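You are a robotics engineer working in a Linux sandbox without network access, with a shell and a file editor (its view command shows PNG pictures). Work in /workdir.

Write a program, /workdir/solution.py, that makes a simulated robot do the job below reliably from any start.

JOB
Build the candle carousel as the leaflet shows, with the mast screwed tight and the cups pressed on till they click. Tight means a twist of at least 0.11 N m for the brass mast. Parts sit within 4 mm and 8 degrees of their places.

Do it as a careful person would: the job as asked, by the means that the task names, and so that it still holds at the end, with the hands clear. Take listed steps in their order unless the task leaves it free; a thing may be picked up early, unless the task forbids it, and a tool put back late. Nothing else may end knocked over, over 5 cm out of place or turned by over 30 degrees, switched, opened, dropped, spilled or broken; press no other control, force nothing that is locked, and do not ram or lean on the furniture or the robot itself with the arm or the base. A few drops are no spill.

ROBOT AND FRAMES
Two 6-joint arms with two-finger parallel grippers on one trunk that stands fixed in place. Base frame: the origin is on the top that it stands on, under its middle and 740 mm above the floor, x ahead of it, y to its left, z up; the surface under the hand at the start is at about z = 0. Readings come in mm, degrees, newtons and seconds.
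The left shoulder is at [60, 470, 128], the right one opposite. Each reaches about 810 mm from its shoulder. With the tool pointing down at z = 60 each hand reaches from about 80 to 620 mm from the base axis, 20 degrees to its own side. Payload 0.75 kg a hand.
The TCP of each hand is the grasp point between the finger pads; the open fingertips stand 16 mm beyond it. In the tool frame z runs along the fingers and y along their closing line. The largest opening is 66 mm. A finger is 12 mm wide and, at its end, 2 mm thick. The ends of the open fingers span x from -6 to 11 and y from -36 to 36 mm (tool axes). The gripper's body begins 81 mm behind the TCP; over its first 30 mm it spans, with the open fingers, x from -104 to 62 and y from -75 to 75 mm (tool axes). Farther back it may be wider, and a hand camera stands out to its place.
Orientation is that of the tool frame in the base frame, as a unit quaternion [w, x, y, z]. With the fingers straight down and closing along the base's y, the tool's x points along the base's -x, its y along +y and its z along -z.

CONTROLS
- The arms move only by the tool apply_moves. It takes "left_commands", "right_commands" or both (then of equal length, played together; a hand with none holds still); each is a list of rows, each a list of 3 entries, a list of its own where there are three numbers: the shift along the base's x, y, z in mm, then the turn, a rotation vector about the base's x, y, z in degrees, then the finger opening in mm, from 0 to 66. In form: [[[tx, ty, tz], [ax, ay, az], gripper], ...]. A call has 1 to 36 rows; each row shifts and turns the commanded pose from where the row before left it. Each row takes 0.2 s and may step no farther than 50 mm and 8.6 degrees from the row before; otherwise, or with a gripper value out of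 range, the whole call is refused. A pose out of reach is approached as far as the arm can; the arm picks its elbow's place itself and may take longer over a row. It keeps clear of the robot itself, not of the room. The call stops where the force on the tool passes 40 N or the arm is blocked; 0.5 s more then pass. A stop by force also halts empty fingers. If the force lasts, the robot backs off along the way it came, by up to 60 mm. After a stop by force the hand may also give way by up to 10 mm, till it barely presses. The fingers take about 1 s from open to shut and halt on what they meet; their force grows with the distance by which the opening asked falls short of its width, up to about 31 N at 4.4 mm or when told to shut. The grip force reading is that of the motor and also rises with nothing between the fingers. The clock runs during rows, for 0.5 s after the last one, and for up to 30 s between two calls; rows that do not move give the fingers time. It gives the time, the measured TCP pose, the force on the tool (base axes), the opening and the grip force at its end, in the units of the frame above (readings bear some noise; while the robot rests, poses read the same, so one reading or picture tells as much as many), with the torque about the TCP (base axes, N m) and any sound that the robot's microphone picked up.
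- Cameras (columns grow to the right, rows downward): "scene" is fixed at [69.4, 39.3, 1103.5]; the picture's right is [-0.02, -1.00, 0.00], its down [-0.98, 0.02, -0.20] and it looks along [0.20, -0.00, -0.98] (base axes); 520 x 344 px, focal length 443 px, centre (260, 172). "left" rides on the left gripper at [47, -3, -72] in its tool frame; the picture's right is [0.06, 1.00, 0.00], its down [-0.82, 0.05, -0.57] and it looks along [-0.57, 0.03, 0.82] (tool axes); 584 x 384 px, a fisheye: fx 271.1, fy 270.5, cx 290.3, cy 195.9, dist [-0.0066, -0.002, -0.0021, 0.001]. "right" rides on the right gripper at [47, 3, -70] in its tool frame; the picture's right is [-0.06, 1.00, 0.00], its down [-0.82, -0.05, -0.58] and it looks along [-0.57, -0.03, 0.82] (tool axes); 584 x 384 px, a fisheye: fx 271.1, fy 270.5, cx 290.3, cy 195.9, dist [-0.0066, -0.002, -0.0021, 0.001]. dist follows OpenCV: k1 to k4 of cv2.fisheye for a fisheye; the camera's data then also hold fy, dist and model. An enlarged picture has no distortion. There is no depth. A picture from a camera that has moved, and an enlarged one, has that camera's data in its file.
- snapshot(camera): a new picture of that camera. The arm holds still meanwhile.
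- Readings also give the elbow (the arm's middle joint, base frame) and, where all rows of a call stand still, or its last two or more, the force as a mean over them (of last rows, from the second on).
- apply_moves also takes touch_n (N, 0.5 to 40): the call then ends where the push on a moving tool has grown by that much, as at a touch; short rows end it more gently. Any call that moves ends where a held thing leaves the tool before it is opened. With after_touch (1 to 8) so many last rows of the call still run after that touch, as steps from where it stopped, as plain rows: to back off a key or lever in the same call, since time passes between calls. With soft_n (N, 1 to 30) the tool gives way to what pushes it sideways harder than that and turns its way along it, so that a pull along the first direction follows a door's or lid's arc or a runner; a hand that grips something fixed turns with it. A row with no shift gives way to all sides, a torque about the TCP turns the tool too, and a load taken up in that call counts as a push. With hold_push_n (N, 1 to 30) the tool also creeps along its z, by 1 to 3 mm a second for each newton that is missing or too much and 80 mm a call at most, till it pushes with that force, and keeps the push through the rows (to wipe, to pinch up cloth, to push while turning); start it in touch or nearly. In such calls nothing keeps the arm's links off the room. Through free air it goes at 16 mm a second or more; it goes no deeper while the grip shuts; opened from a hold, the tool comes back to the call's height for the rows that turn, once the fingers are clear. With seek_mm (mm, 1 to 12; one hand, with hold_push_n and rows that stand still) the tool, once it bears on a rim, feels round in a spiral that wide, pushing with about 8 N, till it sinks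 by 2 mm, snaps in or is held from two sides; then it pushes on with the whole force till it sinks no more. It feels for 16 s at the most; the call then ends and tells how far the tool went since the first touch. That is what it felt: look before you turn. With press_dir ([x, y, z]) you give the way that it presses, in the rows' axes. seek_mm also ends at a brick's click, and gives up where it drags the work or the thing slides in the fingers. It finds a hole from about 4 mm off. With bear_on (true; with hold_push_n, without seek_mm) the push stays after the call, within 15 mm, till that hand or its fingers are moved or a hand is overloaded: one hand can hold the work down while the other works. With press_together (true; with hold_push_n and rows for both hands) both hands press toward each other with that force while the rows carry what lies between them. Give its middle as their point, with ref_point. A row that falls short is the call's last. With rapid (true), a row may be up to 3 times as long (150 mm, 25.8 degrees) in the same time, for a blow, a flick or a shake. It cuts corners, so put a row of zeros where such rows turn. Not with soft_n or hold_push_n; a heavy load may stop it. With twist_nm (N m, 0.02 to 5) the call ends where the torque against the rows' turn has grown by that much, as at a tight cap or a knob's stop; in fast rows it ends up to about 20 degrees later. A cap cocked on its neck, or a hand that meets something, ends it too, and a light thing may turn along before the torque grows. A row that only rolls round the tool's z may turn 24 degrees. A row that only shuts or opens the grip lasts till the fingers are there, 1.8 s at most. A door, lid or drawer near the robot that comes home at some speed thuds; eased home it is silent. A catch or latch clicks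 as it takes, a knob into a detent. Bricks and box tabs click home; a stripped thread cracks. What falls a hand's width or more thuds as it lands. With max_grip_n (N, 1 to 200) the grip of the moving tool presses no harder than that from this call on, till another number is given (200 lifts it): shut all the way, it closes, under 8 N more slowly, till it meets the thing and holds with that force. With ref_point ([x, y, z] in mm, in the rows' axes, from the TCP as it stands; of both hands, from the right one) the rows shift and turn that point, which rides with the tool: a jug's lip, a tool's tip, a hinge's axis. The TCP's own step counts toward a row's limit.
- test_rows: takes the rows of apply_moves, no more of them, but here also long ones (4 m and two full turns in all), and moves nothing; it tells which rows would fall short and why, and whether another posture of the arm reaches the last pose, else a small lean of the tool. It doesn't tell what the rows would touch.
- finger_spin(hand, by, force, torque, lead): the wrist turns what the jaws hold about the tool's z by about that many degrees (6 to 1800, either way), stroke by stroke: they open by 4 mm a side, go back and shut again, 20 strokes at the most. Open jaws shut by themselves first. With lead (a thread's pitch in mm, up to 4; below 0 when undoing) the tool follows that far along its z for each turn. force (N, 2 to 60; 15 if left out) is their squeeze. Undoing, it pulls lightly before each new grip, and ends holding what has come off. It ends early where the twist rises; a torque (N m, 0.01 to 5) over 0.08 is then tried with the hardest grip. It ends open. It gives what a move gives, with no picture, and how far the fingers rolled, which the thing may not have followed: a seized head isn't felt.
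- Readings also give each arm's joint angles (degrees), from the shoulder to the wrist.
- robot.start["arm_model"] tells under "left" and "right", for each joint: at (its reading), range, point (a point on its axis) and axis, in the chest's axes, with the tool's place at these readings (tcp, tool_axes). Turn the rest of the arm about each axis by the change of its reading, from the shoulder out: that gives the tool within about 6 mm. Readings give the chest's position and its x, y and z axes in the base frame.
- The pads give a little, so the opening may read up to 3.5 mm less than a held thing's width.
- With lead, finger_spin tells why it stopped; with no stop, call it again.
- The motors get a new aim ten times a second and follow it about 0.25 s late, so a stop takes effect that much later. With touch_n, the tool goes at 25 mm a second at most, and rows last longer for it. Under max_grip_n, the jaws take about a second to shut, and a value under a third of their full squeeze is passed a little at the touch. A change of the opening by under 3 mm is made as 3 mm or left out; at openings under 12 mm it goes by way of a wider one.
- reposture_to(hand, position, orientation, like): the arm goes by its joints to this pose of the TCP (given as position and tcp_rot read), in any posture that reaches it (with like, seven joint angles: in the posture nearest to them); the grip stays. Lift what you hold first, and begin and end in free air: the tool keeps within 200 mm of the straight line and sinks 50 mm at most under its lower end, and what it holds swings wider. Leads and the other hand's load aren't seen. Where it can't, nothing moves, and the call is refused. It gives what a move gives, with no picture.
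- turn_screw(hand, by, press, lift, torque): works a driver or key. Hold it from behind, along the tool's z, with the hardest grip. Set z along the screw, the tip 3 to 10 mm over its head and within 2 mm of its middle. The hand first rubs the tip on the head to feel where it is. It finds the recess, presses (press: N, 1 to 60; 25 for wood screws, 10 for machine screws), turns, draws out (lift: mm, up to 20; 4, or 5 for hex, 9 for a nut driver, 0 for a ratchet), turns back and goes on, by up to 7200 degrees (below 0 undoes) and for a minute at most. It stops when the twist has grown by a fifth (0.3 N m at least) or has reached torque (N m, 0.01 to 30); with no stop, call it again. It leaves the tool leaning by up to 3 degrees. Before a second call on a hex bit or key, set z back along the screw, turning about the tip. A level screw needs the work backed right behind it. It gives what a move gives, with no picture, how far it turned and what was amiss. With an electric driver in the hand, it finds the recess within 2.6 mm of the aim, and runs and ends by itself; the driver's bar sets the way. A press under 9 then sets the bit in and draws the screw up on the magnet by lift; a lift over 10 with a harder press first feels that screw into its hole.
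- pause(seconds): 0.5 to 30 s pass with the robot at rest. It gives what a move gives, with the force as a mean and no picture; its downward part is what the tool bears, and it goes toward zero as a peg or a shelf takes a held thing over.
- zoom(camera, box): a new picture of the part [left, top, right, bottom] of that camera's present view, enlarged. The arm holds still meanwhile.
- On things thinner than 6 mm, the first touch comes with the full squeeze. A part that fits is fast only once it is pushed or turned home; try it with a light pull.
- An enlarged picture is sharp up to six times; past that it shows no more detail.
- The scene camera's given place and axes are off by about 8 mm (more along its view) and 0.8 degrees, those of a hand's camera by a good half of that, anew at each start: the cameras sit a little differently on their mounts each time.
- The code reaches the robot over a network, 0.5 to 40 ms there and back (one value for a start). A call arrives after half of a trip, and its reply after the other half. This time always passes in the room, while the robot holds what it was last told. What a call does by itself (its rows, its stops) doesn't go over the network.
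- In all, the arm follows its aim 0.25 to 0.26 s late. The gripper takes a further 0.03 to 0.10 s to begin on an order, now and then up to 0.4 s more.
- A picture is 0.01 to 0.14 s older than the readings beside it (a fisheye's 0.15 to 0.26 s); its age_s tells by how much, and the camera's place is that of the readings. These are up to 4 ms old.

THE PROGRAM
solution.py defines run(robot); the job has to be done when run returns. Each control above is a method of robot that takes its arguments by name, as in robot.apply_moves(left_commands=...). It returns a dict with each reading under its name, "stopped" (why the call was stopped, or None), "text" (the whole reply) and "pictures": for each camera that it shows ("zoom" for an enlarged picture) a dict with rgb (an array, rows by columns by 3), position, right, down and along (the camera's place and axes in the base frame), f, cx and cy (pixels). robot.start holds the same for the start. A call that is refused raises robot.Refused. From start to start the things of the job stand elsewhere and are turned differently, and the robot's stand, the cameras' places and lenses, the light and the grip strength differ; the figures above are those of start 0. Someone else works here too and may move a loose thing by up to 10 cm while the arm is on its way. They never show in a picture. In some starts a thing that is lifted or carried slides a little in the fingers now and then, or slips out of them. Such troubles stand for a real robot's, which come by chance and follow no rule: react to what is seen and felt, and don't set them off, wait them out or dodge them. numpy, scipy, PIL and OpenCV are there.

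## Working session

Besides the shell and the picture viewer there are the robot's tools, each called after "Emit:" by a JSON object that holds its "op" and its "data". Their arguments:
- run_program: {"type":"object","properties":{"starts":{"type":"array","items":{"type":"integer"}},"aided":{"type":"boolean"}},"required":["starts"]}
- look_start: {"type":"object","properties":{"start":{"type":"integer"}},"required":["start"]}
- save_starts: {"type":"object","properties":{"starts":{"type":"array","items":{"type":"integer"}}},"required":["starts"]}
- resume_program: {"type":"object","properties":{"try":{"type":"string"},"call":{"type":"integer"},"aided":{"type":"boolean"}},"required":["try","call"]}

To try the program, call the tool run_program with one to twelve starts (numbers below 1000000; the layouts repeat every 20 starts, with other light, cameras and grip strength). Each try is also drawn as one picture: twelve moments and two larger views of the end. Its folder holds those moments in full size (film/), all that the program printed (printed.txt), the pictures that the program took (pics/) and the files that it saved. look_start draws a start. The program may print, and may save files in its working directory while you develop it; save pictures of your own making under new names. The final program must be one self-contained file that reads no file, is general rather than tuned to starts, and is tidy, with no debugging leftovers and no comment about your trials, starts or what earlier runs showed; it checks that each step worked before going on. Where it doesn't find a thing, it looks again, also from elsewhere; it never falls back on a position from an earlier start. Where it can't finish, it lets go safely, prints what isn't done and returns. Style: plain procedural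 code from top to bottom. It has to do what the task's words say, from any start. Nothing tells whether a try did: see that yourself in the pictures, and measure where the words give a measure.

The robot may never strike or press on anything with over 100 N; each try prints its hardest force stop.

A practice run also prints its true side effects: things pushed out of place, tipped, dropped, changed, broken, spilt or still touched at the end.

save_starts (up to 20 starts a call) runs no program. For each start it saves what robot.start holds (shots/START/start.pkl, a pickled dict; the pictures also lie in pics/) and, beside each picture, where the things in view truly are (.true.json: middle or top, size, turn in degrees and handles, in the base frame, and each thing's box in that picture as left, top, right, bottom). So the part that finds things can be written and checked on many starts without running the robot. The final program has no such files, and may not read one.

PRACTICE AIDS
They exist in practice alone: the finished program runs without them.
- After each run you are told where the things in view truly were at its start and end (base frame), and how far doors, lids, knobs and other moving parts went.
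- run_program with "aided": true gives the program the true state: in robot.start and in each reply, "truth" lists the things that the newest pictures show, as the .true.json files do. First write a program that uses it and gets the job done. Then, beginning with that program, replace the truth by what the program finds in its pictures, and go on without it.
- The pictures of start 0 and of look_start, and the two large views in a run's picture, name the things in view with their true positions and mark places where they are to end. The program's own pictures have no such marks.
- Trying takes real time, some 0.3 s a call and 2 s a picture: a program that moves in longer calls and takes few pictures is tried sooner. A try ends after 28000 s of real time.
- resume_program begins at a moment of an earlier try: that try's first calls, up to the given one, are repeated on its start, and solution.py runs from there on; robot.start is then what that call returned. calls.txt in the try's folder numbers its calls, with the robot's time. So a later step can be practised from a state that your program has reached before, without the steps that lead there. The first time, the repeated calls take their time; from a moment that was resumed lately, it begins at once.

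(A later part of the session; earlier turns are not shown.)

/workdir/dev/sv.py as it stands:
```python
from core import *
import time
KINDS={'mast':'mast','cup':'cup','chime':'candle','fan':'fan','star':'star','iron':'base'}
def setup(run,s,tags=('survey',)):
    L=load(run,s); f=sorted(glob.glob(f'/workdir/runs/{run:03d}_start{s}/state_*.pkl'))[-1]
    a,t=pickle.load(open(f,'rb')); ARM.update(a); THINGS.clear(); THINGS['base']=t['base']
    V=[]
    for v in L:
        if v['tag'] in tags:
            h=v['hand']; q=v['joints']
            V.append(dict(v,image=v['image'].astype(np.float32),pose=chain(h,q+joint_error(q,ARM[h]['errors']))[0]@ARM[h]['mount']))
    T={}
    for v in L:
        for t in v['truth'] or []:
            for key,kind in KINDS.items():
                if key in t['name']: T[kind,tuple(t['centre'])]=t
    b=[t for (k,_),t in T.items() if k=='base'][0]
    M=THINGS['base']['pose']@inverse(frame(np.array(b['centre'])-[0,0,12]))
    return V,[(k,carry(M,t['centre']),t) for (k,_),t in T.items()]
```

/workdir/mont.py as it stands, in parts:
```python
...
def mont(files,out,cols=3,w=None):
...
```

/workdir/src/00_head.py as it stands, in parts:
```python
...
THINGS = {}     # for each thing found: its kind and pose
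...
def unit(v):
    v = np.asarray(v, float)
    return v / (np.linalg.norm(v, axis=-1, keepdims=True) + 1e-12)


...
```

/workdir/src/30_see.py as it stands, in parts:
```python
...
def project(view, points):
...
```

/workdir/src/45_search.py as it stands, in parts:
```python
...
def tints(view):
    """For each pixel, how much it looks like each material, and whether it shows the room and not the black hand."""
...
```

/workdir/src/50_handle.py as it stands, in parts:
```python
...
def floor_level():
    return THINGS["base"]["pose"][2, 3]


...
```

```bash
cd /workdir; ls runs/017_start12 runs/018_start12 | head -30; for r in 016 017 018; do echo == $r; cut -c1-170 runs/${r}_start12/printed.txt | head -60; done
```

```text
runs/017_start12:
calls.txt
film
film.png
log.pkl
pics
printed.txt
solution.py

runs/018_start12:
calls.txt
film
film.png
log.pkl
pics
printed.txt
solution.py
== 016
   -23 tz -0.03 tcp [-0.8   0.48 -1.8 ] [-0.24 -0.93] [-2.2, 4.7, -7.3] [61.9, 35.1, 0.0, 55.6, -0.6, 89.5, 22.9]
   25 tz -0.039 tcp [-1.    0.38 -1.89] [-0.36 -0.94] [2.0, -4.6, -4.0] [61.9, 35.1, 0.0, 55.6, -0.6, 89.4, -25.2]
   73 tz -0.07 tcp [-1.21  0.28 -1.91] [-0.2  -0.88] [1.7, -4.7, -3.6] [61.9, 35.0, 0.0, 55.8, -0.7, 89.3, -73.2]
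   120 tz -0.024 tcp [-1.21  0.58 -2.  ] [-0.17 -0.91] [5.4, -9.9, 2.3] [61.9, 35.0, 0.0, 55.8, -0.7, 89.3, -121.0]
   149 tz -0.03 tcp [-1.21  0.67 -2.1 ] [-0.16 -0.92] [1.6, -3.2, -3.8] [61.9, 34.9, 0.0, 56.0, -0.8, 89.1, -149.5]
in hand [-0.14  0.06 13.02] [ -0.24  -1.68 109.01] 0.88 [305.0, 10.0, 21.0] -90.0
free tz 0.0
free mast [-0.23  0.21 18.31] [-0.17  0.06] 0.85
settle [-0.55  0.19 -1.96] [-0.09 -1.2 ] [-0.81 -1.77 -0.13  1.53  0.81  0.22]
settle [-0.66  0.2  -0.36] [-0.09 -1.2 ] [-0.85 -1.77 -0.3   1.51  1.11  0.52]
settle [-0.21 -0.86  0.56] [-0.25 -0.88] [-0.89 -1.82 -0.36  1.45  1.31  0.62]
settle [-0.21 -0.96  0.36] [-0.25 -0.88] [-0.93 -1.79 -0.4   1.24  0.82  0.4 ]
shut: open 18.3 grip 15.7 F [0.7, -0.3, 0.1] T [-0.08, 0.05, 0.01]
in hand [ 0.84  0.08 12.24] [ -0.65  -0.64 108.23] 0.86
   -102 tz -0.057 tcp [ 0.51 -0.2   0.02] [-0.21 -1.16] [5.4, -8.8, -0.8] [61.8, 34.7, 0.0, 56.5, -0.6, 88.7, 102.0]
   -54 tz -0.007 tcp [ 0.21 -0.4   0.52] [-0.16 -1.16] [0.8, -2.0, -0.2] [61.8, 34.7, 0.0, 56.3, -0.6, 88.9, 53.7]
   -7 tz -0.057 tcp [-1.99 -1.91  0.21] [-0.13 -1.16] [2.6, -7.4, 0.3] [62.0, 34.7, 0.0, 56.4, -0.6, 88.7, 6.1]
   41 tz -0.068 tcp [-3.69 -2.93 -0.07] [-0.18 -1.34] [4.4, -10.4, -0.2] [62.3, 34.7, 0.0, 56.5, -0.6, 88.6, -41.9]
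   89 tz -0.031 tcp [-4.2  -2.54 -0.08] [-0.34 -1.13] [0.4, -4.2, 0.1] [62.3, 34.7, 0.0, 56.4, -0.5, 88.8, -90.0]
   138 tz -0.022 tcp [-3.81 -1.83 -0.  ] [-0.32 -0.84] [-4.4, 5.9, -3.2] [62.3, 34.7, 0.0, 56.4, -0.6, 89.0, -138.1]
   149 tz -0.011 tcp [-3.71 -1.73  0.  ] [-0.38 -0.86] [-2.5, 4.7, -0.9] [62.3, 34.8, 0.0, 56.4, -0.6, 89.0, -149.7]
in hand [ 0.59  0.06 13.2 ] [  0.78  -1.71 109.18] 0.87 [302.0, 9.0, 21.0] -93.0
free tz -0.018
free mast [-3.33 -1.15 17.24] [-0.14  0.1 ] 0.84
settle [-1.77 -0.27 -4.24] [-0.18 -1.28] [-0.84 -1.63  0.32  0.9   1.03  0.69]
settle [ 1.18 -0.97 -1.05] [-0.91 -1.03] [-0.88 -1.61 -0.03  1.13  1.01  0.59]
settle [ 0.84  0.1  -1.37] [-0.75 -1.36] [-0.89 -1.53 -0.05  1.57  0.66  0.6 ]
settle [-0.88  0.05 -1.14] [-0.18 -1.28] [-0.86 -1.52 -0.01  1.3   0.75  0.66]
shut: open 18.3 grip 15.7 F [3.6, -6.7, 1.5] T [0.11, 0.07, -0.03]
in hand [-0.66  0.1  13.28] [ -2.73  -0.64 109.25] 0.84
   -103 tz -0.021 tcp [-0.3   0.09  0.01] [-0.28 -1.3 ] [-1.4, 1.0, 0.2] [62.2, 34.6, 0.0, 56.7, -0.4, 88.6, 102.3]
   -55 tz -0.011 tcp [-0.41  0.29 -0.1 ] [-0.17 -1.27] [-1.9, 1.7, -0.2] [62.2, 34.6, 0.0, 56.7, -0.5, 88.7, 54.1]
   -7 tz -0.04 tcp [-0.2   0.49 -0.2 ] [-0.29 -1.21] [1.1, -1.8, -0.1] [62.2, 34.6, 0.0, 56.7, -0.5, 88.7, 6.2]
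   41 tz -0.05 tcp [-0.11  0.7  -0.31] [-0.16 -1.17] [-1.8, 3.8, 0.3] [62.2, 34.6, 0.0, 56.7, -0.6, 88.7, -41.7]
   89 tz -0.058 tcp [-0.    0.59 -0.3 ] [-0.31 -1.24] [0.7, -2.1, 0.0] [62.2, 34.6, 0.0, 56.7, -0.6, 88.6, -89.7]
   137 tz -0.028 tcp [-0.31  0.4  -0.31] [-0.25 -1.09] [-0.6, 1.6, -0.2] [62.2, 34.6, 0.0, 56.6, -0.6, 88.6, -137.5]
   149 tz -0.048 tcp [-0.31  0.4  -0.31] [-0.22 -1.14] [-2.2, 2.6, 0.6] [62.2, 34.6, 0.0, 56.6, -0.6, 88.6, -149.5]
in hand [-0.71  0.07 14.06] [ -0.79  -1.89 110.04] 0.87 [302.0, 9.0, 21.0] -93.0
free tz 0.013
free mast [-3.89 -1.44 16.13] [-0.09  0.1 ] 0.88
settle [-0.34 -0.13 -1.45] [-0.26 -1.2 ] [-0.8  -1.49 -0.    1.07  0.77  0.42]
settle [-0.34 -0.13 -1.45] [-0.26 -1.2 ] [-0.8  -1.49 -0.    1.07  0.77  0.42]
settle [-0.34 -0.13 -1.45] [-0.26 -1.2 ] [-0.8  -1.49 -0.    1.07  0.77  0.42]
settle [-0.34 -0.13 -1.45] [-0.26 -1.2 ] [-0.8  -1.49 -0.    1.07  0.77  0.42]
shut: open 18.6 grip 12.6 F [3.8, -7.5, 1.2] T [0.18, 0.04, -0.02]
in hand [-0.32  0.1  12.55] [ -2.34  -0.99 108.52] 0.86
real time 121 calls 49
== 017
0.101 [1.4, -1.0, 0.8]
0.121 [1.0, -1.1, 1.0]
0.141 [1.6, -1.1, 1.2]
0.0 0.009 -95.0 -13.0 [0.1, -0.4, -0.4]
0.4 -0.081 -95.0 -13.0 [-0.4, -0.2, -0.4]
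1.0 -0.152 -95.0 -13.0 [-0.6, 3.2, 0.8]
2.3 -0.141 -95.0 -13.0 [-1.1, 3.7, 1.1]
3.5 -0.131 -95.0 -13.0 [-2.0, 3.1, -0.4]
4.0 -0.089 -95.0 -13.0 [3.3, -8.7, 4.6]
5.1 -0.101 -95.0 -13.0 [-5.1, 7.9, -1.2]
6.1 -0.119 -95.0 -14.0 [0.5, -2.2, 1.5]
7.2 -0.143 -95.0 -14.0 [-6.3, 11.5, -0.2]
8.2 -0.159 -95.0 -15.0 [0.6, -1.9, 2.1]
hard: open 18.0 grip 31.9 F [0.8, -1.6, 2.2] T [0.19, 0.07, 0.1]
9.9 -0.148 -95.0 -17.0 [1.1, -3.3, 13.1]
12.0 -0.16 -95.0 -18.0 [0.6, -2.5, 14.9]
13.9 -0.189 -95.0 -20.0 [-0.1, 0.2, 13.9]
16.2 -0.088 -95.0 -20.0 [-0.3, -1.0, 16.6]
18.0 -0.14 -95.0 -20.0 [-3.1, 6.4, 9.2]
20.3 -0.079 -95.0 -20.0 [-1.5, 3.2, 15.8]
22.6 -0.02 -95.0 -20.0 [0.9, -1.8, 16.5]
24.4 -0.11 -95.0 -20.0 [0.6, -1.8, 14.9]
real time 233 calls 52
== 018
hard: open 18.3 grip 32.0 F [-1.6, 3.2, -0.4] T [-0.24, -0.23, -0.12]
0.2 [-0.102, -0.112, -0.122] lag 1.34 -95.0 -13.0 [-0.6, 2.2, -0.6] [ 0.38  0.08 14.78] 18.3
2.2 [-0.152, -0.172, -0.152] lag 1.32 -95.0 -15.0 [-1.4, 1.9, 0.5] [ 0.36  0.08 14.81] 18.3
3.9 [-0.119, -0.179, -0.159] lag 1.63 -95.0 -16.0 [4.7, -9.5, 5.9] [ 0.35  0.11 14.81] 18.3
5.7 [-0.161, -0.151, -0.181] lag 1.83 -95.0 -17.0 [-2.2, 3.7, 0.1] [ 0.39  0.09 14.85] 18.3
7.8 [-0.161, -0.21, -0.201] lag 1.76 -95.0 -19.0 [-0.2, -1.3, 0.7] [ 0.45  0.1  14.8 ] 18.3
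9.5 [-0.201, -0.191, -0.172] lag 2.10 -95.0 -20.0 [-3.3, 6.1, 0.1] [ 0.59  0.09 14.83] 18.3
11.8 [-0.211, -0.211, -0.221] lag 1.74 -95.0 -21.0 [-0.8, 1.5, 0.1] [ 0.64  0.1  14.83] 18.3
13.7 [-0.211, -0.191, -0.211] lag 1.83 -95.0 -22.0 [1.0, -2.8, 0.2] [ 0.74  0.09 14.86] 18.3
23.7 [-0.231, -0.182, -0.192] lag 1.82 -96.0 -30.0 [-4.7, 7.2, 0.1] [ 1.11  0.11 14.85] 18.0
34.1 [-0.152, -0.172, -0.163] lag 1.48 -96.0 -30.0 [-2.6, 3.8, 1.2] [ 1.16  0.15 14.85] 18.3
43.5 [-0.219, -0.261, -0.211] lag 2.07 -96.0 -30.0 [-1.2, 4.1, 0.1] [ 1.72  0.16 14.78] 18.0
53.8 [-0.169, -0.149, -0.109] lag 1.74 -97.0 -32.0 [2.4, -4.3, 1.5] [ 2.38  0.16 14.81] 18.3
free [-0.039, -0.018, -0.059] lag 0.70
free [-0.028, -0.06, -0.02] lag 0.61
free [-0.0, 0.04, 0.05] lag 0.13
free [0.028, 0.028, 0.028] lag 0.37
real time 114 calls 62
```

```bash
cd /workdir; sed -n '/^def run/,$p' runs/016_start12/solution.py; sed -n '/^def run/,$p' runs/017_start12/solution.py;  sed -n '/^def run/,$p' runs/018_start12/solution.py; cut -c1-170 runs/015_start12/printed.txt | tail -32
```

```text
def run(robot):
    restore(robot,'/workdir/runs/015_start12/state_32.pkl')
    h='left'; B=THINGS['base']['pose']
    for i in range(3):
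        a=true_joints(h)[5]; p0=tool_pose(h)
        while ARM[h]['command'][5]<149:
            r=roll(h,min(48,150-ARM[h]['command'][5]),12,twist_nm=0.06); print('  ',round(true_joints(h)[5]),'tz',tz(h),'tcp',tool_pose(h)[:3,3]-p0[:3,3],np.degrees(tool_pose(h)[:2,2]),RUN['read'][h+'_force'],RUN['read'][h+'_joint angles'])
        s=sight_load(close_up(h,extent('mast')),'mast'); print('in hand',carry(THINGS['mast']['in hand'],[0,0,96]),THINGS['mast']['in hand'][:3,3],'%.2f'%s,truth('base')['centre'],truth('base')['yaw'])
        if r['stopped']: break
        THINGS['mast']['pose']=pose_of('mast'); ARM[h]['load']=None
        wait(h,1,32); roll(h,-150-ARM[h]['command'][5]); print('free tz',tz(h))
        p,s=sight(close_up(h,extent('mast')),'mast',4,[3,3,3,1,1,1]); THINGS['mast']['pose']=p; print('free mast',(inverse(B)@p)[:3,3],np.degrees(p[:2,2]),'%.2f'%s)
        G=grip_pose('mast',frame(carry(p,[0,0,96])-[0,0,96]),azimuth_of(tool_pose(h)[:3,1])-90,0)
        for k in range(4): print('settle',settle(h,G,(0,0,12),0.5,3,1),np.degrees(tool_pose(h)[:2,2]),ARM[h]['command']-true_joints(h))
        THINGS['mast']['in hand']=inverse(tool_pose(h))@p; ARM[h]['load']='mast'
        wait(h,1,0,max_grip_n=15); wait(h,1); show('shut',h)
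        s=sight_load(close_up(h,extent('mast')),'mast'); print('in hand',carry(THINGS['mast']['in hand'],[0,0,96]),THINGS['mast']['in hand'][:3,3],'%.2f'%s)
    state(); dump()
def run(robot):
    restore(robot,'/workdir/runs/015_start12/state_79.pkl')
    h='left'; B=THINGS['base']['pose']
    a=true_joints(h)[5]
    for i in range(3): wait(h,2); print(tz(h),RUN['read'][h+'_force'])
    for i in range(10):
        roll(h,1.0,1); wait(h,2); close_up(h,extent('base')) if i%3==0 else 0
        print('%.1f'%(true_joints(h)[5]-a),tz(h),truth('base')['yaw'],truth('mast')['yaw'],RUN['read'][h+'_force'])
    wait(h,2,0,max_grip_n=200); show('hard',h)
    for i in range(8):
        roll(h,2.0,1,hold_push_n=12); wait(h,2); close_up(h,extent('base'))
        print('%.1f'%(true_joints(h)[5]-a),tz(h),truth('base')['yaw'],truth('mast')['yaw'],RUN['read'][h+'_force'])
    dump()
def run(robot):
    restore(robot,'/workdir/runs/015_start12/state_79.pkl')
    h='left'; B=THINGS['base']['pose']
    a=true_joints(h)[5]
    wait(h,2,0,max_grip_n=200); show('hard',h)
    for i,d in enumerate([2]*8+[10]*4):
        roll(h,d,2); t=[tz(h)]
        for k in range(2): call('pause',seconds=0.5); t.append(tz(h))
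        s=sight_load(close_up(h,extent('mast')),'mast')
        print('%.1f'%(true_joints(h)[5]-a),t,'lag %.2f'%(ARM[h]['command']-true_joints(h))[5],truth('base')['yaw'],truth('mast')['yaw'],RUN['read'][h+'_force'],carry(THINGS['mast']['in hand'],[0,0,96]),opening(h))
    wait(h,2,40)
    for d in (10,10,-10,-10):
        roll(h,d,2); t=[tz(h)]
        for k in range(2): call('pause',seconds=0.5); t.append(tz(h))
        print('free',t,'lag %.2f'%(ARM[h]['command']-true_joints(h))[5])
    dump()
: open 18.3 grip 15.4 F [-0.4, -4.3, 0.7] T [-0.07, -0.15, 0.0]
in hand [  5.07  -1.33 110.08] 0.86 {'name': 'brass mast', 'centre': [299.0, 9.0, 101.0], 'size': [24.0, 24.0, 150.0], 'yaw': -180.0, 'tilt': 0, 'foot_top_z': [26.0, 176.
free tz -0.047
free mast [-5.85 -1.03 17.01] [-0.17 -0.06] 0.88
settle [-0.1  -0.19 -1.89]
shut: open 18.3 grip 15.2 F [-1.0, 0.5, 0.3] T [-0.04, 0.0, 0.0]
rolled 299.5173479418344 tz -0.04 tcp [-0.4  -0.31 -0.8 ]
: open 18.6 grip 16.0 F [0.1, 1.6, -1.1] T [0.08, -0.06, 0.04]
in hand [  0.25  -2.4  110.2 ] 0.87 {'name': 'brass mast', 'centre': [299.0, 9.0, 100.0], 'size': [24.0, 24.0, 150.0], 'yaw': -119.0, 'tilt': 0, 'foot_top_z': [25.0, 175.
free tz -0.031
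free mast [-6.02 -0.78 16.38] [-0.11 -0.08] 0.85
settle [-0.32  0.35 -0.22]
shut: open 18.6 grip 12.7 F [-1.0, 3.9, 0.5] T [-0.19, -0.13, -0.02]
rolled 299.52543406988013 tz -0.07 tcp [ 0.   0.2 -0.1]
: open 18.6 grip 12.4 F [-3.8, 8.2, -1.6] T [-0.11, -0.11, 0.07]
in hand [  0.22  -2.44 109.52] 0.86 {'name': 'brass mast', 'centre': [299.0, 9.0, 99.0], 'size': [24.0, 24.0, 150.0], 'yaw': -58.0, 'tilt': 0, 'foot_top_z': [24.0, 174.0]
free tz -0.01
free mast [-6.09 -0.95 15.71] [-0.09 -0.11] 0.85
settle [ 0.28  0.31 -1.67]
shut: open 18.3 grip 15.2 F [-2.0, 3.9, -0.5] T [-0.09, -0.07, 0.04]
rolled 299.66539308523005 tz -0.06 tcp [ 0.    0.1  -0.19]
: open 18.6 grip 16.5 F [-0.5, 1.9, 0.6] T [0.17, -0.1, 0.06]
in hand [  0.15  -2.35 111.04] 0.85 {'name': 'brass mast', 'centre': [299.0, 9.0, 98.0], 'size': [24.0, 24.0, 150.0], 'yaw': 2.0, 'tilt': 0, 'foot_top_z': [23.0, 173.0]} 
free tz -0.011
free mast [-6.11 -0.94 14.67] [-0.1  -0.06] 0.85
settle [-0.06 -0.01 -2.61]
shut: open 18.3 grip 15.9 F [-2.3, 4.3, 0.6] T [-0.24, -0.26, -0.01]
   [78 apply_moves] stopped in row 3 (left hand): the torque grew by the amount asked; the commanded pose is now the measured one ['stopped in row 3 (left hand): the torq
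rolled 18.583133283981624 tz 0.171 tcp [ 0.29  0.3  -0.01]
: open 18.6 grip 15.8 F [0.9, -2.2, 1.3] T [0.15, 0.07, -0.17]
in hand [ -1.5   -0.64 110.74] 0.90 {'name': 'brass mast', 'centre': [299.0, 9.0, 98.0], 'size': [24.0, 24.0, 150.0], 'yaw': -13.0, 'tilt': 0, 'foot_top_z': [23.0, 173.0]
real time 200 calls 79
```

```bash
cd /workdir/dev; python3 - <<'E'
from sv import *
ims=[]
for s in (0,3,8,11):
    V,T=setup(28,s); z=floor_level(); B=THINGS['base']['pose']
    for h in (z+2,z+14):
        g=np.stack(np.meshgrid(np.arange(560,100,-1.0),np.arange(480,-480,-1.0),indexing='ij'),-1); P=np.dstack([g,np.full(g.shape[:2],h)])
        S=[];W=[]
        for v in V:
            px=project(v,P).astype(np.float32); S.append(cv2.remap(v['image'],px,None,1)); way=P-v['pose'][:3,3]
            W.append(cv2.remap(tints(v)[...,SEEN],px,None,1)*unit(way)[...,2]**4)
        S=np.array(S);W=np.array(W)[...,None]
        ims.append(np.clip((S*W).sum(0)/(W.sum(0)+1e-3)*1.3,0,255).astype(np.uint8)[:,:,::-1].copy())
mont(ims,'../view/a.png',2,960)
E
```

```text
(no output)
```

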